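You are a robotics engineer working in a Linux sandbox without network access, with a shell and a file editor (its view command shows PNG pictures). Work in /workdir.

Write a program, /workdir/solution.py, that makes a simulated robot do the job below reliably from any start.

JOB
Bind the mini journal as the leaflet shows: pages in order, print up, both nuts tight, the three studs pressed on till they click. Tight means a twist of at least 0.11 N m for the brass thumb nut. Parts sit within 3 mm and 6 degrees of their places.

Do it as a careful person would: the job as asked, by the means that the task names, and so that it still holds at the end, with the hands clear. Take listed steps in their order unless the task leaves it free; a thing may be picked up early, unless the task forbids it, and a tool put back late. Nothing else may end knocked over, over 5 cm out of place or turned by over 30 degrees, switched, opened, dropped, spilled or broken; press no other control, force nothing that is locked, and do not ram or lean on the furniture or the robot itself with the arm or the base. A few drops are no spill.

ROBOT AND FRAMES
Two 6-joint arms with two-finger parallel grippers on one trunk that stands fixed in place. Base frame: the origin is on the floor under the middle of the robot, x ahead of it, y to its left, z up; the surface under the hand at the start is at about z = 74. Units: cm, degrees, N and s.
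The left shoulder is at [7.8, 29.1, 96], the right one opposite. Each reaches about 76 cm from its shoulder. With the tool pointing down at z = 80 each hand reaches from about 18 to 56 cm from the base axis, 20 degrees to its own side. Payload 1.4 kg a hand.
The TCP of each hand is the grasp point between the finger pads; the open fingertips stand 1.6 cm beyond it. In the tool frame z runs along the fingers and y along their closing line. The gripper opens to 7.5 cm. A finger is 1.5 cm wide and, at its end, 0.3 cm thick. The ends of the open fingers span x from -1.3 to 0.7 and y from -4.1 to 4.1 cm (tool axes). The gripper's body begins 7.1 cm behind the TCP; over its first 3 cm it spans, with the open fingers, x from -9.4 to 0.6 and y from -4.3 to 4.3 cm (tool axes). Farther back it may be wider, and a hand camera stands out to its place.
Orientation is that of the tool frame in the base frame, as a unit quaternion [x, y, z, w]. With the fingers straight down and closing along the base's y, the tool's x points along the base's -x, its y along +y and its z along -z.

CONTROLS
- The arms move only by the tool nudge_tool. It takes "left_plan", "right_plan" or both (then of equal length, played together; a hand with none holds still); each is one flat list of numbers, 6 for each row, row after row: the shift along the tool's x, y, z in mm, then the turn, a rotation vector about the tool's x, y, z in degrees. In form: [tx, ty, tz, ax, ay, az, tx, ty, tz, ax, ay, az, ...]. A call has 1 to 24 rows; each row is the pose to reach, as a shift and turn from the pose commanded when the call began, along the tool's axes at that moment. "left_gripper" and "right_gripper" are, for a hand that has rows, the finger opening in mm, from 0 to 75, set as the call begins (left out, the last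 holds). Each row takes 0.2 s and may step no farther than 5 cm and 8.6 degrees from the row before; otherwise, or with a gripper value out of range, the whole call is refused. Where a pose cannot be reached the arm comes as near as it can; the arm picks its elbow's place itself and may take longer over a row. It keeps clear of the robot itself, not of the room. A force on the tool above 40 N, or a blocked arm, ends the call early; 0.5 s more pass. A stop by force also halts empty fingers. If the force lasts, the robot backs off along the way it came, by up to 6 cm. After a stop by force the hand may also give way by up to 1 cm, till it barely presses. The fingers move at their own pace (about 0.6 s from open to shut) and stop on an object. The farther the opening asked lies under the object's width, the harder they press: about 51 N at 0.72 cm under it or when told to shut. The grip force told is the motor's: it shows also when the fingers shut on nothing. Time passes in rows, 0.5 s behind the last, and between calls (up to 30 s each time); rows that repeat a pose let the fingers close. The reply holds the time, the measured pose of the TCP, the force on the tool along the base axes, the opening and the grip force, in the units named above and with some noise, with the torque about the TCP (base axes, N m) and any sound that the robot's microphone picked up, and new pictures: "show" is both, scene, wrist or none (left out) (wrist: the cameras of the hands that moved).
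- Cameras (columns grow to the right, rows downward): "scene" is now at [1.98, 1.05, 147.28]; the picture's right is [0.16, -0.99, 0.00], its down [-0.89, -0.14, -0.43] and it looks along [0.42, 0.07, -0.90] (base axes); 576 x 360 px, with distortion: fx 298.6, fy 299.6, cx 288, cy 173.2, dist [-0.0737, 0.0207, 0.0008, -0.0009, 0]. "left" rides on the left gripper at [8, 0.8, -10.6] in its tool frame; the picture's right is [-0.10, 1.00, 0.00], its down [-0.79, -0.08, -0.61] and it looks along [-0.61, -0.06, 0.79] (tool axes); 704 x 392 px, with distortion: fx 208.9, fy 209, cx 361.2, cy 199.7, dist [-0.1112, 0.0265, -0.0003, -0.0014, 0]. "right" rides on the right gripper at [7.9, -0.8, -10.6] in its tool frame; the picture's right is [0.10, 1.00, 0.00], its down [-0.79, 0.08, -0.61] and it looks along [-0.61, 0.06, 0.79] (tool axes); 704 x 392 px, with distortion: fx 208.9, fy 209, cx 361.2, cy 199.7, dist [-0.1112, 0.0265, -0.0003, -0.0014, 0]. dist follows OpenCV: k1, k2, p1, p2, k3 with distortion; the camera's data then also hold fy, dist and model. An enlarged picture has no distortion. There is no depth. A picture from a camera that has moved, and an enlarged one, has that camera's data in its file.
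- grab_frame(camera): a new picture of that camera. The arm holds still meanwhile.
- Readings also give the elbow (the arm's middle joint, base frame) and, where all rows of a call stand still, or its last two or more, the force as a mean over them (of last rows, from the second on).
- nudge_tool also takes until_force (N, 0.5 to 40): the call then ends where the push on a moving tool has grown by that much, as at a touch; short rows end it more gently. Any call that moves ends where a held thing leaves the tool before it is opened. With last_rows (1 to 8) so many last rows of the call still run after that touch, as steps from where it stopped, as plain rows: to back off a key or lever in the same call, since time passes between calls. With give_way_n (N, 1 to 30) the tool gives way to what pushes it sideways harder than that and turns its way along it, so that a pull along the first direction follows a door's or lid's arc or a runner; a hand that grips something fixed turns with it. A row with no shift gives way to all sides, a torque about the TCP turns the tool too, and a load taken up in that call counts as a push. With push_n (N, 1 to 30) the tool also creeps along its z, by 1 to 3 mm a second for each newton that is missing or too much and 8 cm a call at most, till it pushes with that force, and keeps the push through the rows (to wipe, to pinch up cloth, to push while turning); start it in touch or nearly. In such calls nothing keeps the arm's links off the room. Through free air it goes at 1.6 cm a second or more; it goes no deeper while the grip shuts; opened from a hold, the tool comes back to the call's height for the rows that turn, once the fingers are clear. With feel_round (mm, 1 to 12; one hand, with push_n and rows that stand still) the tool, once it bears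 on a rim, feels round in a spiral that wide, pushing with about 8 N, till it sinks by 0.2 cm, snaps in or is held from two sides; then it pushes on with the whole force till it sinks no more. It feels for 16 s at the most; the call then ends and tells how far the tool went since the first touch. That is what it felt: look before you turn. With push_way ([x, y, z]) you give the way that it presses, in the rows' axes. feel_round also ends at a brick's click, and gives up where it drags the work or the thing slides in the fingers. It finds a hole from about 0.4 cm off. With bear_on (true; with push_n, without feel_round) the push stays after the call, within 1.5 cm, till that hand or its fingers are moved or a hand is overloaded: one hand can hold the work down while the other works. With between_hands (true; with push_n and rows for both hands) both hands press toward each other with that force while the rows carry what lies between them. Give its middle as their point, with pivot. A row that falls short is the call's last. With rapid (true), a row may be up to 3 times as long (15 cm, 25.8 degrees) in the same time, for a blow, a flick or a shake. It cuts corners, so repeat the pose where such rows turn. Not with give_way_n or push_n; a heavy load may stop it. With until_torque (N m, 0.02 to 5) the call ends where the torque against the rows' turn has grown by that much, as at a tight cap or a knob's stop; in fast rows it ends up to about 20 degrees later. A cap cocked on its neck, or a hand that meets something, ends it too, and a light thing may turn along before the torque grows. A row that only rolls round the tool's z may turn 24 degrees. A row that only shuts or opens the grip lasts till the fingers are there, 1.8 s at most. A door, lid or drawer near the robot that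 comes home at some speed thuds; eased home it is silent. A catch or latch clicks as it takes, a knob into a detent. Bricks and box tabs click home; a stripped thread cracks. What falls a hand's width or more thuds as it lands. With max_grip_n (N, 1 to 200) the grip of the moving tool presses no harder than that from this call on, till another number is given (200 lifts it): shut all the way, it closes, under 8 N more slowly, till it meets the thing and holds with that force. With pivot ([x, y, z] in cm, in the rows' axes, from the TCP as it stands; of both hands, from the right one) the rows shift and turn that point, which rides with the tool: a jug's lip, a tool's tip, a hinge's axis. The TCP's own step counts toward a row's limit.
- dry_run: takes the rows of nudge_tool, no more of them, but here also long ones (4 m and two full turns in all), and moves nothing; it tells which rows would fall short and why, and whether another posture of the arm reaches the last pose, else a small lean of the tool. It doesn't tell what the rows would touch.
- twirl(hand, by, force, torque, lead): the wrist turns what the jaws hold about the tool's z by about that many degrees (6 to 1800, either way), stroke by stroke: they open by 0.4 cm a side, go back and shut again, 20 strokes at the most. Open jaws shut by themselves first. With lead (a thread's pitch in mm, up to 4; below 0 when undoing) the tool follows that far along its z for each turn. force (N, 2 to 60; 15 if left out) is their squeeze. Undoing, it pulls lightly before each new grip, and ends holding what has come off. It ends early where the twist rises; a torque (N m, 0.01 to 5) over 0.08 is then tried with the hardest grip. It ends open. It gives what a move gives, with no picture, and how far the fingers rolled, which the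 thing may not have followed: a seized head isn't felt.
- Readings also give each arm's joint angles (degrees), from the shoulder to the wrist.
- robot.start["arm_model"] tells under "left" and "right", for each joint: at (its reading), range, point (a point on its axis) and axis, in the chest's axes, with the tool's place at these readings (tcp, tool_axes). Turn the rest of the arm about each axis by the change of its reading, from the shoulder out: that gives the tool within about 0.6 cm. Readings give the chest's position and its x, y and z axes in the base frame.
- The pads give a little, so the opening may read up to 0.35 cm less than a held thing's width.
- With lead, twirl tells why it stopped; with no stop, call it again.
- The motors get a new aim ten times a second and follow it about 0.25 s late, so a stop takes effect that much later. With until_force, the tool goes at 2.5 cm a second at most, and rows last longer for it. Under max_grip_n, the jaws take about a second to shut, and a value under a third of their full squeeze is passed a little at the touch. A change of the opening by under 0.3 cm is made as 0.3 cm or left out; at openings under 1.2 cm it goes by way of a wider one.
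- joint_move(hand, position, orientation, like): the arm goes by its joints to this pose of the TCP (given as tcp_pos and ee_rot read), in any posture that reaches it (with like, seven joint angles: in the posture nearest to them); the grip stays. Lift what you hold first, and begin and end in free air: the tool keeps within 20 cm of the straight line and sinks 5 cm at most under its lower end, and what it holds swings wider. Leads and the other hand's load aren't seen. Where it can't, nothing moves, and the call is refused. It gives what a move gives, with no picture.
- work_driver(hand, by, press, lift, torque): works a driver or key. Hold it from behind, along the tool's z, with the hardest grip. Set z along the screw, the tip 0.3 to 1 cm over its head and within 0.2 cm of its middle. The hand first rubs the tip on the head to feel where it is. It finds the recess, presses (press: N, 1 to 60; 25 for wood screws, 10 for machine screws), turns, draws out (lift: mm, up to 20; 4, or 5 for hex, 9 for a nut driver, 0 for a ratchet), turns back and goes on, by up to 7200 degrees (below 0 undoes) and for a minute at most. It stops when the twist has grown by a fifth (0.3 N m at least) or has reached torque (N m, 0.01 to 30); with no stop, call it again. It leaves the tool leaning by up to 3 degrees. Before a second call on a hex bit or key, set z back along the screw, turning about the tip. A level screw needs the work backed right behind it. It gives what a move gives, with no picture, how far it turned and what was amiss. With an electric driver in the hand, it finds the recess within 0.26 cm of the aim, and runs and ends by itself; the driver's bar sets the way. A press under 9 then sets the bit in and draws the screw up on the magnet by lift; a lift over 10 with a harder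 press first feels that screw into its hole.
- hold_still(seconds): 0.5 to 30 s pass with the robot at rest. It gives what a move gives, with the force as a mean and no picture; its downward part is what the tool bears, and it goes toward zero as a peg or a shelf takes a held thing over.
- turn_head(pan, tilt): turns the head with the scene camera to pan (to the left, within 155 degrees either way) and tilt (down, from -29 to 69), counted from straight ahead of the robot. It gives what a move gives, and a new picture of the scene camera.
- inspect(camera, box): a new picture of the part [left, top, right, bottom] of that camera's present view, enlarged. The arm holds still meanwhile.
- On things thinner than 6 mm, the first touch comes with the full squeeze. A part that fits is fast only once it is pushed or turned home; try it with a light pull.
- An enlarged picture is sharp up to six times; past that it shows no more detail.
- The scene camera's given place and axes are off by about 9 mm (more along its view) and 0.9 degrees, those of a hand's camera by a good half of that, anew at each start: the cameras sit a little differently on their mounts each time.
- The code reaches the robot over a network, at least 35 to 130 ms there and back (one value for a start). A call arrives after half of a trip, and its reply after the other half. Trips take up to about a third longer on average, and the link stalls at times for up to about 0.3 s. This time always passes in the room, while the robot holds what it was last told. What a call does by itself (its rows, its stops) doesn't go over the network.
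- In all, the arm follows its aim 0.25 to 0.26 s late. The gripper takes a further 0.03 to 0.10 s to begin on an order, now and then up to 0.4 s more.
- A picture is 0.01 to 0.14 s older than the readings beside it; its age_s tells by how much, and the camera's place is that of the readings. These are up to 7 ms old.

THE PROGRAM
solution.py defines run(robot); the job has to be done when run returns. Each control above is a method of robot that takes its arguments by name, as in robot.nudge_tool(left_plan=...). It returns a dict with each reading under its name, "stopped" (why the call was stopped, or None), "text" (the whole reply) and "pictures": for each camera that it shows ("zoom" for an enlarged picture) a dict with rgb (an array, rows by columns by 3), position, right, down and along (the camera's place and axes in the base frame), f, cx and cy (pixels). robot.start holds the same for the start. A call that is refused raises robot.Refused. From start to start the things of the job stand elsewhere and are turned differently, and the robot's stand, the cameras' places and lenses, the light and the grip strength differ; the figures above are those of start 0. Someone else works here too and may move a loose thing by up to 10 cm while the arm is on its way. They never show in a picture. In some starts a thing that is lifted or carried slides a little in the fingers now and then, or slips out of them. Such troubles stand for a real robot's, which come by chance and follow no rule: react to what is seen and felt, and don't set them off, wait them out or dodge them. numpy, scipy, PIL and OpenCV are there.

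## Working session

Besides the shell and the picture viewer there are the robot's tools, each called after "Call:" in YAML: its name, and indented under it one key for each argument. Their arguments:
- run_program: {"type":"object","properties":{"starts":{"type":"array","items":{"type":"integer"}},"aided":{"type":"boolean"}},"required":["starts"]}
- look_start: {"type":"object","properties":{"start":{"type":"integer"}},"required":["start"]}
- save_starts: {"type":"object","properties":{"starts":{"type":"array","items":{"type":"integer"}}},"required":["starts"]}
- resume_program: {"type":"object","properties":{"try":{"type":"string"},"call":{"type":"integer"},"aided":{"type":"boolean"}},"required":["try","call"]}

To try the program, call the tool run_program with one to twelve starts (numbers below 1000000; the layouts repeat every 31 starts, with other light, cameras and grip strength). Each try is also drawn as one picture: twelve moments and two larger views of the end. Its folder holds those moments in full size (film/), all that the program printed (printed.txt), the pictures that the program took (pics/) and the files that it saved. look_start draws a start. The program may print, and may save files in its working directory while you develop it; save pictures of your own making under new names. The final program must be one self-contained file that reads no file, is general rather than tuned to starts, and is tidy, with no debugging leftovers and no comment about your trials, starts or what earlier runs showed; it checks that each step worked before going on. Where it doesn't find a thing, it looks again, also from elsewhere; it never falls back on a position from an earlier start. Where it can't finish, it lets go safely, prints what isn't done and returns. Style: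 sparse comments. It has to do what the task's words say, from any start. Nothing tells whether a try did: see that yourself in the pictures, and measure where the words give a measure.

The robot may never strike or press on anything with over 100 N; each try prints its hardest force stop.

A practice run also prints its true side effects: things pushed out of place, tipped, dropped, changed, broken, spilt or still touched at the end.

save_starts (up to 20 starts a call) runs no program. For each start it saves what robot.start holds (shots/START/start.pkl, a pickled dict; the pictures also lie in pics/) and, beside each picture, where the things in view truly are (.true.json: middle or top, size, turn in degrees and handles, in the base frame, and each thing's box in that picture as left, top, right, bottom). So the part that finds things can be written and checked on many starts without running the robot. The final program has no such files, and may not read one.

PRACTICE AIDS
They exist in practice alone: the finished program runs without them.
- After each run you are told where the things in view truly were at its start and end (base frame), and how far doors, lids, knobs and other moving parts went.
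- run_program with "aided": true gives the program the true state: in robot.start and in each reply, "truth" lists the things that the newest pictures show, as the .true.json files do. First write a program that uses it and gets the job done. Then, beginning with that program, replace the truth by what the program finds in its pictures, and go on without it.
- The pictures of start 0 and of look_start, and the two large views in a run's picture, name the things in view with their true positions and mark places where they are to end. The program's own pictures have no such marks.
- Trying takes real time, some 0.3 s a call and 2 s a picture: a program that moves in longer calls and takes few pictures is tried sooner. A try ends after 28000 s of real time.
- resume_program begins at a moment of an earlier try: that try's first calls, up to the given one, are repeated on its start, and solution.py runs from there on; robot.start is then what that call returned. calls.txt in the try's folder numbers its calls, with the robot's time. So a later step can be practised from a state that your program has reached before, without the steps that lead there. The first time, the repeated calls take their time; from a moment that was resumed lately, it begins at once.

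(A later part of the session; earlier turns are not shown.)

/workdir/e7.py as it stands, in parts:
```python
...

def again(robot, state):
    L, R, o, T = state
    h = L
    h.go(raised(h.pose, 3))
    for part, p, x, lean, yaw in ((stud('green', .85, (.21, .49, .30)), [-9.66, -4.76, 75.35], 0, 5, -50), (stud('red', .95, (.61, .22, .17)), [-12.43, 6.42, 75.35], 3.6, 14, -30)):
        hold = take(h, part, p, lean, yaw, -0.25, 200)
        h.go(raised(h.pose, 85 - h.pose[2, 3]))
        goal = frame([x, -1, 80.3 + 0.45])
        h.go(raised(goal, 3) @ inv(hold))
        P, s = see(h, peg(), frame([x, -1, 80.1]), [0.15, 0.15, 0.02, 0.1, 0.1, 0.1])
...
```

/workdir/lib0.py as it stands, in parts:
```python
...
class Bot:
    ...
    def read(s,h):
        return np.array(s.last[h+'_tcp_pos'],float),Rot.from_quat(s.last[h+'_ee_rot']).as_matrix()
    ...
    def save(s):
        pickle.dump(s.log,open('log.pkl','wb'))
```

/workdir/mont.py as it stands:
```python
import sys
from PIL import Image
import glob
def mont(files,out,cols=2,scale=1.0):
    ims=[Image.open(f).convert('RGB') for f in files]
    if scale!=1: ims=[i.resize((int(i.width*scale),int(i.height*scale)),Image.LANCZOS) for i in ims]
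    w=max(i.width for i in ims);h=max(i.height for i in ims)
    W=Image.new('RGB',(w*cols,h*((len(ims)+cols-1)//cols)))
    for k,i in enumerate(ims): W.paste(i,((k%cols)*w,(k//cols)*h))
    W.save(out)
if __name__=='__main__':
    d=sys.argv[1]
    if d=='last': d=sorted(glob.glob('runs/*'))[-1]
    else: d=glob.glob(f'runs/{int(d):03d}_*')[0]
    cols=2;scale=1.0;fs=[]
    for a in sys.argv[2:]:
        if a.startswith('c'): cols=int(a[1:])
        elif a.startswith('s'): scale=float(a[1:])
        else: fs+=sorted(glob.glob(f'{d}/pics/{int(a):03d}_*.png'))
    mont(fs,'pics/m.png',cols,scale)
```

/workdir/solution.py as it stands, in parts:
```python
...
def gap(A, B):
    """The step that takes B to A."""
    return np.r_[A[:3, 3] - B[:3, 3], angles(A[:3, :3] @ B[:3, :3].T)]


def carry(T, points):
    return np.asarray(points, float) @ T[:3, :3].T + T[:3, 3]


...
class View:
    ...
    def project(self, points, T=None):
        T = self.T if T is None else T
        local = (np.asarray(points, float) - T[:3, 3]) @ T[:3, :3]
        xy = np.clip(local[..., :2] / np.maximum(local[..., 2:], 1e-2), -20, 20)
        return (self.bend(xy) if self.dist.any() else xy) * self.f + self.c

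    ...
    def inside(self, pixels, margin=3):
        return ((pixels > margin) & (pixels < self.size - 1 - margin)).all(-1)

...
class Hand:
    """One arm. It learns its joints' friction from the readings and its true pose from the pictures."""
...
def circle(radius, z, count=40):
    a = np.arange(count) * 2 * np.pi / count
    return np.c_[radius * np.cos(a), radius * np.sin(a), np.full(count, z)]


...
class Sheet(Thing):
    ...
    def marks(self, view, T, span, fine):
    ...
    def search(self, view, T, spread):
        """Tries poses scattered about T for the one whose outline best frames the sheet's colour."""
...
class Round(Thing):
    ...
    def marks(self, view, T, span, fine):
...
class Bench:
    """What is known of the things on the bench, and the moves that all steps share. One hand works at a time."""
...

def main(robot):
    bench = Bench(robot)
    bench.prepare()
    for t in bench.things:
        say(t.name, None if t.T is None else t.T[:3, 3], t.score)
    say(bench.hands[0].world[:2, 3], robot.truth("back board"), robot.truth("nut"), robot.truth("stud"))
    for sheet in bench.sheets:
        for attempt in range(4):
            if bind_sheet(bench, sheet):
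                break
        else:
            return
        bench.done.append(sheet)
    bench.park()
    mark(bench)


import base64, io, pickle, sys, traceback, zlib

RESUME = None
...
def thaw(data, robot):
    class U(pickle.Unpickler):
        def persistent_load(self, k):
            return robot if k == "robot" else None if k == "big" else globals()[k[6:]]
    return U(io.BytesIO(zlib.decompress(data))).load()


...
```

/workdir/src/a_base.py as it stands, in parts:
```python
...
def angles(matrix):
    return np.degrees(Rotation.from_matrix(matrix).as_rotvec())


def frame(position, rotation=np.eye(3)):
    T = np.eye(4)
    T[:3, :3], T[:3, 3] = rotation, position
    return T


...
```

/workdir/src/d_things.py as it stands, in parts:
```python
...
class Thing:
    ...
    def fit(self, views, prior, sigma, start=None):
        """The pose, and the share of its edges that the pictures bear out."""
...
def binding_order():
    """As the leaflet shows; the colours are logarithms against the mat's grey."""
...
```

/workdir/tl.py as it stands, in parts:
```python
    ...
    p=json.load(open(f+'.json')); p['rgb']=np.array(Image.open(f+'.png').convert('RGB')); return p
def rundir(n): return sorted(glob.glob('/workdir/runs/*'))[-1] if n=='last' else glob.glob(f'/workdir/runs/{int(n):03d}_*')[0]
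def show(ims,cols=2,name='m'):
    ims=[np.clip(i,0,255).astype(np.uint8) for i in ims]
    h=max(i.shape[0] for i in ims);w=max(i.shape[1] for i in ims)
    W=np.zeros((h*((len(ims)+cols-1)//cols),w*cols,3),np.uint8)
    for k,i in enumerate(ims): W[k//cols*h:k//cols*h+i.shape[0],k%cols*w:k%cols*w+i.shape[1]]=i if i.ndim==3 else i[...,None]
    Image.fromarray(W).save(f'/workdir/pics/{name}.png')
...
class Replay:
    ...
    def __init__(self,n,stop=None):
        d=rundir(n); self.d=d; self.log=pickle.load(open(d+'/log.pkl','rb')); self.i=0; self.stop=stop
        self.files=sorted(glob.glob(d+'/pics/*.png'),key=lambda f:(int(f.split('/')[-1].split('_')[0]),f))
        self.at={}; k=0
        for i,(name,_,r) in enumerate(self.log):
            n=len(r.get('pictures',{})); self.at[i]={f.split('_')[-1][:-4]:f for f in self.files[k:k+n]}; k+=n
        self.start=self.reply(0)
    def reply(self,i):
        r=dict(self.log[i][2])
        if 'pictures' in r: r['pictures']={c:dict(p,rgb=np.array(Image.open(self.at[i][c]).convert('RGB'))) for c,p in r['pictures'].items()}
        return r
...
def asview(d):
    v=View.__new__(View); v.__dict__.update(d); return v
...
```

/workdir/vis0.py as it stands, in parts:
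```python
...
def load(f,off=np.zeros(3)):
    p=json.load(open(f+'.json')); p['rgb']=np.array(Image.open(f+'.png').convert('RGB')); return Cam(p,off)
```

```bash
cd /workdir; for s in 8 12; do cat runs/034_start$s/dbg.txt | cut -c1-220; done; cat runs/034_start3/dbg.txt | cut -c1-200 | head -150
```

```text
[12 24] calibrate a place to look from is out of reach
[15 27] calibrate a place to look from is out of reach
[18 32] calibrate a place to look from is out of reach
[21 35] calibrate a place to look from is out of reach
[21 35] Traceback (most recent call last):
  File "solution.py", line 1319, in run
    main(spy)
    ~~~~^^^^^
  File "solution.py", line 1229, in main
    bench.prepare()
    ~~~~~~~~~~~~~^^
  File "solution.py", line 968, in prepare
    self.calibrate()
    ~~~~~~~~~~~~~~^^
  File "solution.py", line 1019, in calibrate
    raise Trouble(f"the {hand.side} hand can't find its place over the mat")
<run_path>.Trouble: the right hand can't find its place over the mat

[15 28] posts [-3.57  1.93] [3.58 1.93] 0.82 0.62 71 [([47.5, -6.5, 79.5], -90.0, 0)]
[22 43] posts [-3.6   1.93] [3.59 1.93] 0.82 0.73 66 [([47.5, -6.5, 79.5], -90.0, 0)]
[22 43] red page [-7.5  23.   75.86] 0.69
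[22 43] yellow page [  7.5  -14.    75.86] 0.9
[22 43] blue page [ 7.75 32.   75.86] 0.8
[22 43] brown page [ -7.25 -23.    76.  ] 0.89
[22 43] pink page [ 7.75 14.   75.86] 0.88
[22 43] green page [-7.5  32.25 75.86] 0.91
[22 43] orange page [ -7.5  -14.    75.86] 0.72
[22 43] purple page [ 7.75 23.25 75.86] 0.75
[22 43] teal page [-7.25 14.   75.86] 0.77
[22 43] cover [  7.5  -23.    75.94] 0.73
[22 43] spine strip [  7.5  -31.5   75.86] 0.78
[22 43] near nut [16.64  0.2  74.7 ] 0.16
[22 43] far nut [ 14.18 -42.89  74.7 ] 0.89
[22 43] blue stud [ -2.27 -30.76  75.35] 0.19
[22 43] green stud [-16.11 -13.85  74.45] 0.23
[22 43] red stud [ 0.72 -7.44 75.35] 0.72
[22 43] [-48.31   6.26] [([47.5, -6.5, 79.5], -90.0, 0)] [([64.0, -6.3, 74.7], -16.0, 0), ([33.7, -14.4, 75.6], 60.0, 0)] [([48.4, -14.0, 75.3], -167.0, 0), ([31.2, -20.3, 74.4], -126.0, 0), ([45.2, -37.3, 75.3], -105.0,
[22 43] == red page 1.9 right lean 25.0 [-0.74  0.    1.39] None
[28 58]    lying [-7.5  23.03 75.82] [0.38 1.   0.22] 0.91 17
[28 58] Traceback (most recent call last):
  File "solution.py", line 1319, in run
    main(spy)
    ~~~~^^^^^
  File "solution.py", line 1235, in main
    if bind_sheet(bench, sheet):
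       ~~~~~~~~~~^^^^^^^^^^^^^^
  File "solution.py", line 1213, in bind_sheet
    if not take_sheet(bench, sheet, grip):
           ~~~~~~~~~~^^^^^^^^^^^^^^^^^^^^
  File "solution.py", line 1175, in take_sheet
    hand.go(raised(sheet.T @ grip, 0.1), pace=1.5)
    ~~~~~~~^^^^^^^^^^^^^^^^^^^^^^^^^^^^^^^^^^^^^^^
  File "solution.py", line 478, in go
    path += self.line(path[-1], goal, pace, slack)
            ~~~~~~~~~^^^^^^^^^^^^^^^^^^^^^^^^^^^^^
  File "solution.py", line 466, in line
    raise Trouble(f"the {self.side} hand can't get there")
<run_path>.Trouble: the right hand can't get there

[15 28] posts [-3.58  1.93] [3.61 1.93] 0.87 0.63 81 [([37.5, -6.5, 79.5], -90.0, 0)]
[23 44] posts [-3.62  1.93] [3.65 1.94] 0.83 0.68 82 [([37.5, -6.5, 79.5], -90.0, 0)]
[23 44] red page [-7.5  23.   75.86] 0.68
[23 44] yellow page [  7.5  -14.    75.86] 0.93
[23 44] blue page [ 7.75 32.   75.86] 0.8
[23 44] brown page [ -7.25 -23.    76.  ] 0.86
[23 44] pink page [ 7.75 14.   75.86] 0.9
[23 44] green page [-7.5  32.25 75.86] 0.88
[23 44] orange page [ -7.5  -14.    75.86] 0.76
[23 44] purple page [ 7.75 23.25 75.86] 0.75
[23 44] teal page [-7.25 14.   75.86] 0.76
[23 44] cover [  7.5  -23.    75.94] 0.8
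[23 44] spine strip [  7.5  -31.5   75.86] 0.79
[23 44] near nut [-12.48   7.02  75.6 ] 0.16
[23 44] far nut [ 17.54 -23.75  74.7 ] 0.21
[23 44] blue stud [  3.64 -34.55  75.35] 0.12
[23 44] green stud [ 16.81 -12.39  74.45] 0.91
[23 44] red stud [-16.64  -8.01  74.45] 0.08
[23 44] [-37.62   6.83] [([37.5, -6.5, 79.5], -90.0, 0)] [([24.9, 0.5, 75.6], -95.0, 0), ([54.9, -30.2, 74.7], 90.0, 0)] [([20.8, -14.5, 74.4], -171.0, 0), ([54.3, -18.9, 74.4], 7.0, 0), ([41.1, -41.1
[23 44] == red page 0.4 left lean 10.0 [-0.31  0.    1.38] None
[26 50]    lying [-7.51 23.02 75.91] [0.34 0.05 0.01] 0.88 26
[28 52]    lying [-7.53 22.99 75.72] [-0.34  2.76 -0.54] 0.75 19
[31 55]    watch [-7.53 22.81 75.72] slip [ 0.07 -0.13  0.03  0.08 -0.02 -0.76] 0.71 18
[31 55]    took 5.56 depth 0.31
[33 60]    watch [ 0.03  0.04 83.25] slip [-0.06  0.    0.06  0.25  0.22  0.37] 0.72 47
[33 60]    line [ 5.11 -5.5  -0.8   5.11 -5.93  0.29 -4.62 -0.24 -0.24 -0.03] 56.9
[35 62]    watch [ 0.23 -0.07 81.76] slip [ 0.08 -0.   -0.07 -0.37 -0.2  -0.22] 0.75 43
[35 62]    line [-1.2  -0.55  0.11 -1.2  -0.19 -0.01 -0.13  0.16  0.1   0.02] 60.3
[40 67]    watch [ 0.1  -0.04 81.54] slip [ 0.01 -0.   -0.01 -0.02 -0.1  -0.06] 0.76 42
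[40 67]    line [-0.13 -0.14  0.15 -0.14 -0.04  0.04  0.52  0.19  0.02  0.01] 60.8
[42 70]    watch [-0.03  0.09 80.99] slip [-0.02  0.01  0.03  0.07  0.17 -0.03] 0.75 41
[42 70]    dip [-0.05  0.07 -0.19 -0.05  0.06 -0.19] [-1.8, 1.4, -0.4]
[44 71]    watch [-0.12  0.18 81.97] slip [ 0.01 -0.01 -0.02 -0.12 -0.12  0.04] 0.71 46
[44 71]    line [ 3.89 -4.24 -0.26  3.89 -4.17  0.2  -0.77 -0.05 -0.24  0.  ] 59.7
[49 76]    watch [ 0.07 -0.04 81.7 ] slip [ 0.01 -0.   -0.    0.07  0.02 -0.01] 0.73 45
[49 76]    line [ 0.85 -0.75 -0.15  0.85 -0.57  0.18  0.02 -0.01 -0.23  0.01] 58.8
[52 79]    watch [ 0.11 -0.08 81.59] slip [ 0.01 -0.   -0.01 -0.09 -0.07  0.01] 0.72 42
[52 79]    line [-0.01  0.18 -0.02 -0.01  0.35  0.14  0.37  0.07 -0.16  0.01] 59.1
[54 81]    watch [ 0.05  0.02 80.82] slip [ 0.    0.    0.   -0.07 -0.14 -0.03] 0.74 39
[54 81]    dip [ 0.04 -0.   -0.34  0.04 -0.02 -0.36] [-0.8, -1.1, -0.1]
[58 86]    laid [ 0.05 -0.11  0.05  0.05 -0.05  0.07] [ 0.22 -0.16  0.58] 0.88 60
[58 86] posts [-3.56  1.92] [3.64 1.95] 0.9 0.7 60 [([37.5, -6.5, 79.5], -90.0, 0)]
[58 86] == yellow page -0.6 right lean 0.0 [0.  0.  1.3] None
[63 98]    lying [  7.51 -13.9   75.9 ] [-0.22  0.45 -0.05] 0.99 45
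[65 100]    lying [  7.51 -13.91  75.91] [-0.11  0.44 -0.02] 1.0 33
[69 104]    watch [  7.52 -13.91  75.88] slip [ 0.05  0.    0.03 -0.05  0.11  0.1 ] 0.99 35
[69 104]    took 5.39 depth 0.37
[71 108]    watch [ 0.07  0.28 82.88] slip [ 0.01  0.   -0.    0.04  0.02  0.04] 0.97 73
[71 108]    line [ 6.34  2.49 -0.41  6.34  2.27  0.76 -3.52  0.09 -0.22 -0.01] 78.5
[73 109]    watch [ 0.07  0.16 81.44] slip [-0.01  0.    0.01 -0.02  0.04 -0.04] 0.97 66
[73 109]    line [ 0.88  0.14  0.01  0.88  0.25  0.01  0.81  0.13 -0.14  0.01] 80.6
[77 113]    watch [ 0.24  0.2  81.8 ] slip [ 0.   -0.   -0.01  0.03 -0.01  0.01] 0.97 64
[77 113]    line [-0.21  0.09  0.1  -0.21  1.22 -0.01 -0.26  0.11  0.12  0.07] 80.5
[82 118]    watch [ 0.18  0.24 81.76] slip [-0.    0.    0.   -0.03  0.01 -0.  ] 0.97 65
[82 118]    line [ 0.47 -0.38  0.02  0.46  0.39  0.04 -0.14  0.07  0.01  0.05] 80.4
[84 120]    watch [-0.08  0.07 80.68] slip [ 0.01  0.   -0.   -0.04  0.04  0.02] 0.9 64
[84 120]    dip [-0.11 -0.01 -0.47 -0.11 -0.07 -0.53] [0.0, 0.3, -0.7]
[88 125]    laid [-0.07 -0.03  0.07 -0.07 -0.11 -0.01] [ 0.09  0.65 -0.34] 0.96 85
[88 125] posts [-3.62  2.17] [3.61 1.9 ] 0.3 0.48 85 [([37.5, -6.5, 79.5], -90.0, 0)]
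[88 125] == blue page 0.4 left lean 10.0 [-0.31  0.    1.38] None
[92 135]    lying [ 7.74 32.04 75.75] [-0.74  1.45  0.01] 1.0 16
[94 137]    lying [ 7.5  32.04 75.88] [0.01 0.18 0.01] 0.98 10
[98 142]    watch [ 7.51 32.1  75.88] slip [ 0.06  0.04  0.04  0.07  0.11 -0.13] 0.94 0
[98 142]    took 5.54 depth 0.43
[100 146]    watch [-0.02 -0.2  82.99] slip [ 0.    0.   -0.02 -0.14 -0.22 -0.02] 0.96 56
[100 146]    line [ 5.26 -2.12 -0.56  5.26 -1.89  0.17 -3.82 -0.1  -0.08  0.01] 54.5
[102 148]    watch [ 0.09 -0.13 81.57] slip [ 0.01 -0.    0.01  0.13  0.17 -0.05] 0.98 50
[102 148]    line [ 0.49  0.79 -0.07  0.49  1.    0.06  0.42 -0.07 -0.14  0.01] 57.0
[107 153]    watch [ 0.27 -0.08 81.73] slip [-0.    0.    0.   -0.13 -0.01  0.02] 0.96 53
[107 153]    line [-1.42 -0.21  0.09 -1.42 -0.02 -0.12 -0.04 -0.02  0.15  0.01] 57.5
[112 158]    watch [ 0.09 -0.09 81.51] slip [ 0.   -0.   -0.    0.12  0.01 -0.02] 0.98 53
[112 158]    line [ 0.44  0.6   0.08  0.44  0.5  -0.01  0.62  0.02 -0.01 -0.01] 58.3
[114 160]    watch [-0.11  0.06 80.83] slip [-0.   -0.    0.    0.37 -0.03  0.02] 0.97 48
[114 160]    dip [-0.16  0.02 -0.31 -0.16  0.02 -0.32] [-1.3, 1.8, -0.7]
[118 165]    laid [-0.1  -0.06  0.08 -0.1  -0.06  0.02] [0.23 0.51 0.25] 0.91 72
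[118 165] posts [-3.62  1.88] [3.6 1.9] 1.0 1.0 72 [([37.5, -6.5, 79.5], -90.0, 0)]
[118 165] == brown page -0.6 right lean 0.0 [0.   0.   1.16] None
[123 176]    lying [ -7.47 -22.95  75.88] [ 0.64 -1.21  0.12] 0.99 46
[125 178]    lying [ -7.45 -22.93  75.96] [-0.12 -0.17  0.04] 0.86 34
[127 180]    watch [ -7.45 -22.96  76.  ] slip [ 0.02 -0.05 -0.02  0.09 -0.11 -0.16] 0.83 38
[127 180]    took 5.46 depth 0.32
[129 184]    watch [-0.29  0.17 82.86] slip [-0.01  0.05 -0.1  -0.12 -1.09 -0.72] 0.83 78
[129 184]    line [ 9.35  1.96 -0.17  9.35  2.63  0.59 -3.04  0.23 -0.01  0.04] 78.2
[131 186]    watch [ 0.23  0.08 81.76] slip [ 0.02 -0.   -0.07  0.21 -0.7   0.15] 0.85 71
[131 186]    line [-1.22  0.59  0.22 -1.22  0.42 -0.25  0.28 -0.01  0.28 -0.01] 78.2
[136 191]    watch [ 0.2   0.04 81.81] slip [ 0.02 -0.01 -0.02  0.22 -0.1   0.02] 0.82 71
[136 191]    line [-0.7   1.16  0.23 -0.7   1.12 -0.31  0.15 -0.1   0.35 -0.  ] 78.5
[141 196]    watch [ 0.13  0.18 81.8 ] slip [ 0.03  0.   -0.02  0.16  0.15 -0.02] 0.84 73
[141 196]    line [ 0.32 -0.64  0.    0.32 -0.79 -0.28  0.17 -0.36  0.17 -0.01] 78.6
[144 199]    watch [ 0.15  0.09 81.77] slip [-0.02 -0.   -0.   -0.01 -0.34  0.04] 0.87 72
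[144 199]    line [-0.14  0.53  0.2  -0.14  0.31 -0.39  0.25 -0.24  0.37 -0.01] 78.6
[146 201]    watch [-0.05 -0.03 81.08] slip [ 0.01  0.01  0.01  0.12 -0.96 -0.09] 0.86 72
[146 201]    dip [-0.05 -0.06 -0.31 -0.05 -0.06 -0.08] [-0.2, 0.2, -0.2]
[148 203]    watch [-0.02 -0.   82.52] slip [-0.02 -0.    0.01  0.05 -0.13  0.06] 0.88 75
[148 203]    line [ 4.73  3.54  0.2   4.73  3.36 -0.17 -1.99 -0.19  0.6  -0.01] 77.5
[150 204]    watch [ 0.18  0.26 81.93] slip [ 0.02 -0.   -0.    0.12  0.21 -0.03] 0.86 73
[150 204]    line [ 0.16 -1.23 -0.08  0.16 -1.32  0.07 -0.23 -0.05 -0.07 -0.01] 74.4
[155 210]    watch [ 0.18  0.13 81.94] slip [-0.01 -0.    0.    0.02 -0.13  0.03] 0.86 72
[155 210]    line [ 0.27  0.35  0.02  0.27  0.41  0.08 -0.27  0.11  0.01  0.  ] 74.4
[157 212]    watch [-0.02  0.   80.93] slip [ 0.01  0.   -0.04 -0.49 -0.23  0.04] 0.93 70
[157 212]    dip [-0.02 -0.03 -0.4  -0.02 -0.03 -0.4 ] [0.9, 0.7, -0.8]
[161 216]    laid [-0.06 -0.04 -0.11 -0.06 -0.02 -0.03] [ 0.21 -0.63  0.3 ] 0.92 93
[161 216] posts [-3.64  1.87] [3.82 1.93] 0.82 0.5 93 [([37.5, -6.5, 79.5], -90.0, 0)]
[161 216] == pink page 0.44 left lean 10.0 [-0.31  0.    1.38] None
[165 227]    lying [ 7.51 14.01 75.86] [ 0.2  -0.02  0.03] 1.0 38
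[167 229]    lying [ 7.5  14.01 75.88] [0.11 0.08 0.05] 0.99 27
[169 231]    watch [ 7.51 13.93 75.87] slip [ 0.03 -0.17  0.06 -0.03 -0.05 -0.36] 0.96 31
[169 231]    took 5.54 depth 0.3
[171 235]    watch [-0.05 -0.15 82.91] slip [ 0.    0.    0.   -0.09 -0.1  -0.02] 0.96 69
[171 235]    line [ 4.9  -3.03 -0.63  4.9  -2.79  0.28 -3.61 -0.08 -0.24  0.02] 53.8
[173 236]    watch [ 0.11 -0.11 81.72] slip [-0.   -0.    0.    0.13 -0.04 -0.05] 0.96 66
[173 236]    line [ 0.02 -0.3   0.04  0.02 -0.37 -0.09 -0.01 -0.06  0.09 -0.  ] 56.9
[175 239]    watch [-0.05  0.05 80.85] slip [-0.01 -0.    0.01  0.25  0.13  0.04] 0.93 60
[175 239]    dip [-0.05  0.05 -0.27 -0.05  0.06 -0.3 ] [1.4, -2.3, -0.1]
[179 244]    laid [-0.07  0.13 -0.01 -0.07  0.08  0.02] [-0.12 -0.18 -0.24] 0.98 98
[179 244] posts [-3.61  1.96] [3.6  1.98] 0.93 0.95 98 [([37.5, -6.5, 79.5], -90.0, 0)]
[179 244] == green page 0.4 left lean 10.0 [-0.31  0.    1.38] None
[182 250]    lying [-7.5  32.13 75.9 ] [-0.07  0.01 -0.08] 0.99 44
[184 252]    lying [-7.51 32.13 75.89] [ 0.28  0.11 -0.06] 0.95 36
[188 256]    watch [-7.48 32.08 75.88] slip [ 0.04 -0.05  0.06  0.12 -0.08 -0.19] 0.91 33
[188 256]    took 5.32 depth 0.29
[190 261]    watch [-0.17  0.14 82.69] slip [-0.01 -0.   -0.04  0.16  0.64  0.  ] 0.88 67
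[190 261]    line [ 6.07 -3.99 -0.86  6.07 -3.77  0.34 -2.93 -0.33 -0.51  0.01] 54.5
[192 263]    watch [ 0.09 -0.01 81.72] slip [-0.    0.01  0.01 -0.22  0.11 -0.01] 0.91 67
[192 263]    line [ 0.41  0.93  0.04  0.41  0.59  0.05 -0.04  0.13 -0.   -0.02] 58.4
[194 265]    watch [ 0.08  0.05 81.71] slip [ 0.   -0.   -0.01  0.11 -0.03  0.01] 0.84 66
[194 265]    line [ 0.34 -0.2  -0.    0.34  0.19  0.02 -0.    0.02 -0.01  0.02] 58.4
[196 267]    watch [-0.12  0.27 80.78] slip [-0.01 -0.    0.01  0.75  0.    0.08] 0.83 62
[196 267]    dip [-0.12  0.11 -0.32 -0.12  0.09 -0.36] [-1.6, 1.8, -0.1]
[200 271]    laid [-0.    0.09 -0.01 -0.    0.06 -0.01] [ 0.7  -0.06 -0.06] 0.94 91
[200 271] posts [-3.62  1.99] [3.59 1.99] 1.0 0.98 91 [([37.5, -6.5, 79.5], -90.0, 0)]
[200 271] == orange page -0.6 right lean 0.0 [0.  0.  1.3] None
[205 283]    lying [ -7.48 -13.95  75.86] [ 0.01  0.08 -0.  ] 0.87 62
[207 285]    lying [ -7.48 -13.96  75.87] [-0.05  0.06 -0.02] 0.87 49
[209 287]    watch [ -7.5  -14.07  75.89] slip [ 0.01 -0.08  0.01 -0.03 -0.05 -0.13] 0.89 48
[209 287]    took 5.47 depth 0.29
[211 291]    watch [ 0.03  0.17 83.04] slip [ 0.01  0.   -0.02  0.21 -0.05  0.1 ] 0.89 95
[211 291]    line [ 6.47  4.06 -0.47  6.47  3.95  0.79 -4.    0.06 -0.2  -0.01] 77.5
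[213 293]    watch [ 0.1   0.18 81.78] slip [-0.    0.   -0.    0.04  0.01 -0.06] 0.89 88
[213 293]    line [ 0.89  0.64 -0.05  0.89  0.94  0.06 -0.21  0.01 -0.04  0.02] 79.3
[217 297]    watch [ 0.11  0.23 81.8 ] slip [-0.   -0.   -0.    0.05 -0.01 -0.  ] 0.89 88
[217 297]    line [ 0.83 -0.22 -0.08  0.83  0.43  0.05 -0.26 -0.06 -0.05  0.04] 79.3
[219 298]    watch [ 0.13  0.22 81.78] slip [-0.    0.    0.   -0.02  0.01 -0.  ] 0.89 89
[219 298]    line [ 0.65  0.19 -0.07  0.65  0.29  0.04 -0.22 -0.06 -0.04  0.01] 79.2
[221 300]    watch [-0.1   0.07 80.69] slip [ 0.   -0.    0.01  0.07  0.09  0.01] 0.78 86
[221 300]    dip [-0.08 -0.04 -0.44 -0.08 -0.05 -0.51] [-0.2, 1.1, -0.5]
[225 305]    laid [-0.02 -0.   -0.   -0.02 -0.01 -0.03] [ 0.11  0.25 -0.03] 0.84 119
[225 305] posts [-3.62  1.98] [3.58 1.98] 0.8 0.82 119 [([37.5, -6.5, 79.5], -90.0, 0)]
[225 305] == purple page 0.43 left lean 10.0 [-0.31  0.    1.38] None
[229 315]    lying [ 7.66 23.11 75.83] [-0.94  1.15  0.02] 0.98 42
```

```bash
cd /workdir && cat runs/034_start3/dbg.txt | cut -c1-200 | tail -22; ls runs/034_start3/pics | grep png | tail -3; python3 mont.py 34 3 4 5 6 2>/dev/null; ls -d runs/034*
```

```text
[259 357]    watch [ 0.09 -0.05 83.07] slip [ 0.01 -0.    0.03  0.2  -0.37 -0.02] 0.89 110
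[259 357]    line [ 5.83  6.45 -0.33  5.83  6.29  0.7  -4.1   0.15 -0.03 -0.01] 77.5
[261 359]    watch [ 0.01  0.11 81.64] slip [-0.02  0.   -0.02 -0.04  0.47  0.04] 0.85 103
[261 359]    line [ 1.57  0.7  -0.16  1.57  0.95  0.18  0.22  0.09 -0.27  0.02] 78.9
[266 364]    watch [-0.09  0.23 81.68] slip [ 0.01 -0.   -0.   -0.06  0.16  0.01] 0.89 110
[266 364]    line [ 3.14 -0.42 -0.39  3.14 -0.65  0.29  0.11 -0.04 -0.5  -0.01] 78.8
[271 369]    watch [ 0.18  0.18 81.74] slip [-0.    0.   -0.01  0.11 -0.08 -0.05] 0.89 105
[271 369]    line [-0.22  0.05 -0.13 -0.22  0.62  0.18 -0.1   0.09 -0.2   0.04] 78.5
[273 371]    watch [-0.15 -0.04 80.67] slip [-0.   -0.   -0.   -0.03 -0.14  0.09] 0.82 105
[273 371]    dip [-0.12 -0.1  -0.45 -0.12 -0.13 -0.57] [-0.6, 0.6, 0.1]
[277 376]    laid [ 0.07  0.02 -0.01  0.07 -0.03 -0.07] [ 0.18  0.46 -0.39] 0.79 136
[277 376] posts [-3.57  1.96] [3.63 1.92] 0.98 0.98 136 [([37.5, -6.5, 79.5], -90.0, 0)]
[277 376] == cover -0.6 right lean 0.0 [0.   0.   1.22] None
[280 380]    lying [  7.47 -23.    76.  ] [1.26 0.82 0.14] 0.93 58
[282 382]    lying [  7.69 -22.97  75.66] [ 0.3  -0.72  0.08] 0.92 44
[282 382] == cover -0.6 right lean 0.0 [0.   0.   1.22] None
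[285 386]    lying [  7.48 -23.    75.98] [1.17 0.77 0.1 ] 0.94 56
[285 386] == cover -0.6 right lean 0.0 [0.   0.   1.22] None
[288 389]    lying [  7.47 -23.    76.  ] [1.22 0.86 0.11] 0.93 59
[290 391]    lying [  7.7  -22.97  75.66] [ 0.24 -0.71  0.08] 0.89 43
[290 391] == cover -0.6 right lean 0.0 [0.   0.   1.22] None
[293 395]    lying [  7.47 -23.    75.99] [1.25 0.8  0.11] 0.91 56
328_zoom.png
330_zoom.png
333_zoom.png
runs/034_start12
runs/034_start3
runs/034_start8
```

```bash
cd /workdir && cat > mont.py <<'E'
import sys,glob
from PIL import Image
def mont(files,out,cols=2,scale=1.0):
    ims=[Image.open(f).convert('RGB') for f in files]
    if scale!=1: ims=[i.resize((int(i.width*scale),int(i.height*scale)),Image.LANCZOS) for i in ims]
    w=max(i.width for i in ims);h=max(i.height for i in ims)
    W=Image.new('RGB',(w*cols,h*((len(ims)+cols-1)//cols)))
    for k,i in enumerate(ims): W.paste(i,((k%cols)*w,(k//cols)*h))
    W.save(out)
if __name__=='__main__':
    # mont.py RUN_START call-numbers... (the picture taken at or just before each call) [c3 s0.5]
    exec(open('/workdir/tl.py').read())
    R=Replay(sys.argv[1]); cols=2;scale=1.0;fs=[]
    for a in sys.argv[2:]:
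        if a.startswith('c'): cols=int(a[1:])
        elif a.startswith('s'): scale=float(a[1:])
        else:
            i=int(a)-R.first
            while not R.at.get(i): i-=1
            fs+=list(R.at[i].values())
    mont(fs,'pics/m.png',cols,scale)
E
python3 - <<'E'
s=open('/workdir/tl.py').read()
s=s.replace("""def rundir(n): return sorted(glob.glob('/workdir/runs/*'))[-1] if n=='last' else glob.glob(f'/workdir/runs/{int(n):03d}_*')[0]""",
"""def rundir(n):
    if n=='last': return sorted(glob.glob('/workdir/runs/*'))[-1]
    a=str(n).split('_')
    return glob.glob(f'/workdir/runs/{int(a[0]):03d}_'+('start'+a[1] if len(a)>1 else '*'))[0]""")
s=s.replace("""        self.start=self.reply(0)
""","""        self.start=self.reply(0)
        import re; m=re.search(r'^RESUME = \\((\\d+)',open(d+'/solution.py').read(),re.M); self.first=int(m.group(1)) if m else 0
""")
open('/workdir/tl.py','w').write(s)
E
python3 mont.py 34_3 280 282 28 31
```

```text
(no output)
```

View /workdir/pics/m.png

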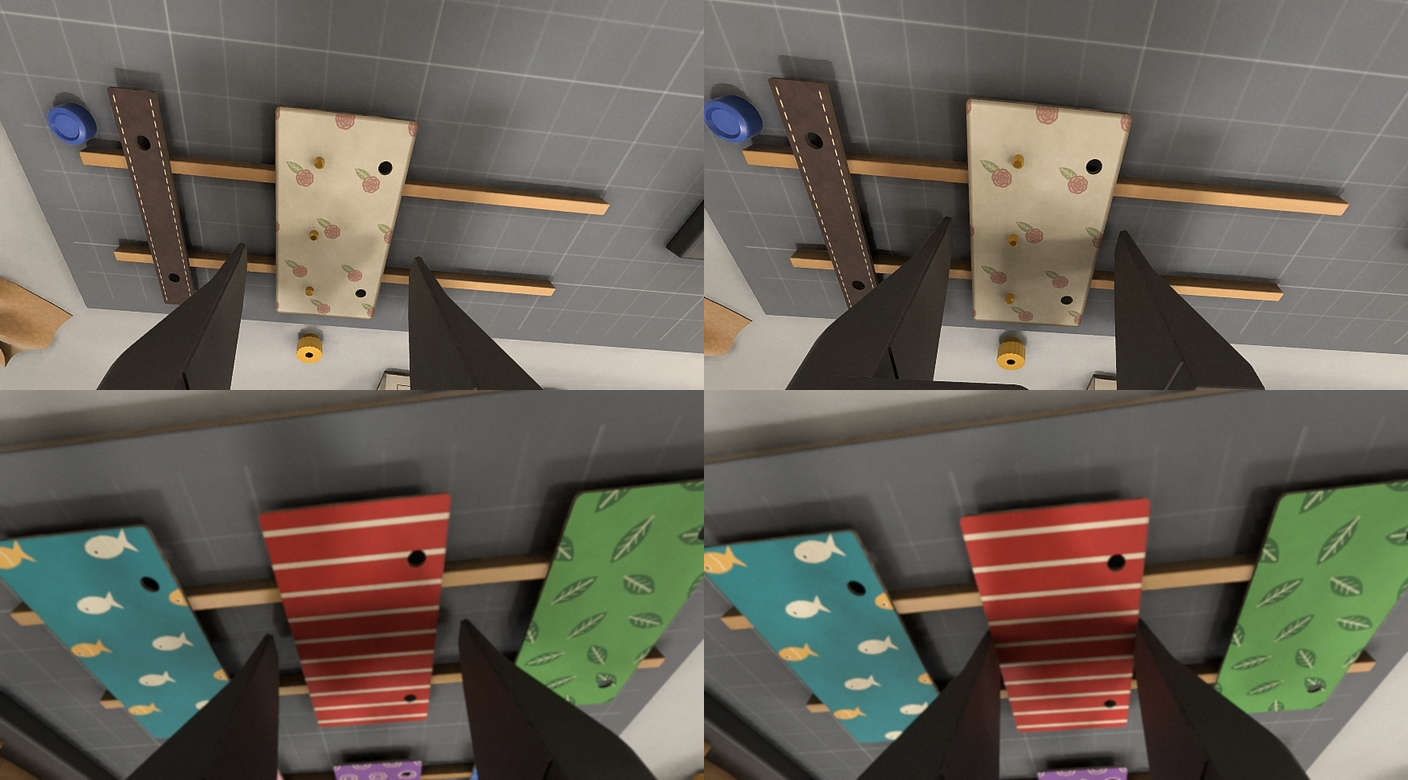

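```bash
cd /workdir && cat >> tl.py <<'E'
def rerun(n,stop=None,hook=None,quiet=True):
    """Replays a run's own experiment with the present sources; returns (robot, locals of interest)."""
    global say,mark
    R=Replay(n,stop and stop-Replay(n).first); src=open(R.d+'/solution.py').read()
    i=src.index('\ndef main(robot)') if '\ndef main(robot)' in src else src.index('\ndef again(robot'); j=src.index('import base64')
    exec(compile(src[i:j],'exp','exec'),globals())
    say=(lambda *a:None) if quiet else R.say; mark=lambda o:None
    old=Bench.__init__
    def init(self,r): old(self,r); R.bench=self
    Bench.__init__=init
    try:
        if R.first:
            import re,base64
            st=thaw(base64.b64decode(re.search(r"^RESUME = \(\d+, '(.*)'\)",src,re.M).group(1)),R); R.bench=st; again(R,st)
        else: main(R)
    except Done as e: print('replay:',e)
    except Trouble as e: print('replay trouble:',e)
    Bench.__init__=old; say=R.say
    return R
def draw_marks(v,thing,T,span=4):
    im=np.ascontiguousarray(v.rgb.copy()); p,_,e,out,found,w=thing.marks(v,T,span,True)
    for a in v.project(carry(T,p)):
        if v.inside(a): cv2.circle(im,(int(a[0]*16),int(a[1]*16)),12,(0,255,255),-1,cv2.LINE_AA,4)
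    for a in found[w>0]:
        if v.inside(a): cv2.circle(im,(int(a[0]*16),int(a[1]*16)),12,(255,0,255),-1,cv2.LINE_AA,4)
    return im
E
cat > t21.py <<'E'
exec(open('tl.py').read())
V=[]
old=Hand.look
def look(self,*a,**k):
    before=self.pose; v=old(self,*a,**k); V.append((self.robot.i,v,gap(self.pose,before),self.side)); return v
Hand.look=look
R=rerun('34_3',296)
pickle.dump([(i,v.__dict__,g,s) for i,v,g,s in V],open('v34.pkl','wb'))
for i,v,g,s in V: print(i,s,v.support,g)
E
time python3 t21.py | tail -100 | awk 'NR<22 || NR>80'
```

```text
13 right 115 [-0.19 -0.16  0.18  3.05 -1.37 -1.57]
15 right 81 [-0.04 -0.11 -0.49 -0.04 -0.05 -0.18]
21 left 95 [-0.03 -0.78  0.08 -0.9  -0.96  0.37]
23 left 82 [ 0.07 -0.05 -0.07 -0.04 -0.11  0.  ]
26 left 26 [-0.04  0.05  0.25 -0.33  0.02 -0.04]
28 left 19 [-0.01  0.   -0.03  0.04  0.03  0.06]
31 left 18 [-0.07 -0.05 -0.03 -0.02 -0.06 -0.18]
33 left 47 [ 0.    0.08 -0.06  0.09  0.08  0.04]
35 left 43 [ 0.01  0.04 -0.03  0.04 -0.02  0.09]
40 left 42 [-0.1  -0.04 -0.08  0.04 -0.   -0.1 ]
42 left 41 [-0.06 -0.02 -0.04 -0.05 -0.02 -0.04]
44 left 46 [-0.05  0.01 -0.05  0.04  0.1  -0.05]
49 left 45 [-0.05  0.06 -0.06  0.16  0.04 -0.01]
52 left 42 [-0.03 -0.   -0.01 -0.01  0.06  0.09]
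54 left 39 [-0.05 -0.02 -0.07  0.03 -0.02  0.05]
58 left 60 [-0.05  0.01 -0.04  0.06  0.05  0.03]
63 right 45 [-0.08  0.07  0.16  0.21  0.37  0.02]
65 right 33 [ 0.01 -0.07  0.03  0.04 -0.04  0.03]
69 right 35 [-0.06 -0.01 -0.01  0.04  0.07 -0.09]
71 right 73 [-0.05  0.11 -0.1   0.03 -0.13  0.08]
73 right 66 [-0.06 -0.03  0.02 -0.19  0.16  0.04]
252 right 58 [ 0.01 -0.02 -0.1  -0.01  0.12  0.09]
254 right 48 [ 0.11 -0.08  0.02  0.07 -0.07 -0.21]
257 right 51 [-0.03  0.01  0.04  0.09  0.02  0.01]
259 right 110 [-0.   -0.02  0.04  0.03 -0.11 -0.07]
261 right 103 [-0.02  0.07  0.01 -0.07 -0.03  0.05]
266 right 110 [-0.1   0.05  0.02 -0.04  0.06  0.1 ]
271 right 105 [ 0.05 -0.03  0.03  0.06 -0.04 -0.1 ]
273 right 105 [ 0.    0.03 -0.05 -0.02 -0.09 -0.02]
277 right 136 [-0.   -0.02  0.02 -0.08 -0.02 -0.02]
280 right 58 [-0.02 -0.03  0.06  0.09  0.    0.08]
282 right 44 [ 0.03  0.   -0.04 -0.03 -0.01 -0.05]
285 right 56 [-0.07  0.09 -0.02 -0.02  0.09  0.13]
288 right 59 [ 0.   -0.07  0.03  0.   -0.1  -0.13]
290 right 43 [ 0.01 -0.06 -0.04  0.08 -0.09 -0.07]
293 right 56 [-0.06  0.05  0.05 -0.07  0.1   0.02]
real	0m30.482s
user	0m29.376s
sys	0m1.400s
```

```bash
cd /workdir && cat > t22.py <<'E'
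exec(open('tl.py').read())
V={i:asview(d) for i,d,g,s in pickle.load(open('v34.pkl','rb'))}
S=binding_order(); c=S[9]; ims=[]
for i in (280,282):
    v=V[i]; T0=frame([7.5,-23,75.94])
    T,s=c.fit([v],T0,[0.5,0.5,0.3,3,3,4]); print(T[:3,3],angles(T[:3,:3]),s)
    T2,s=c.fit([v],T0,[0.5,0.5,0.02,.1,.1,3]); print(T2[:3,3],angles(T2[:3,:3]),s)
    im=draw_marks(v,c,T2); uv=v.project(T0[:3,3]).astype(int)
    ims.append(cv2.resize(im[max(uv[1]-150,0):uv[1]+130,uv[0]-110:uv[0]+110],None,fx=3,fy=3,interpolation=cv2.INTER_CUBIC))
show(ims)
E
python3 t22.py
```

```text
[  7.47 -23.    76.  ] [1.26 0.82 0.14] 0.925
[  7.51 -22.98  75.94] [ 0.03  0.09 -0.02] 0.9166666666666667
[  7.7  -22.97  75.66] [ 0.3  -0.72  0.08] 0.9236842105263159
[  7.59 -23.01  75.91] [-0.01  0.08  0.54] 0.8771929824561404
```

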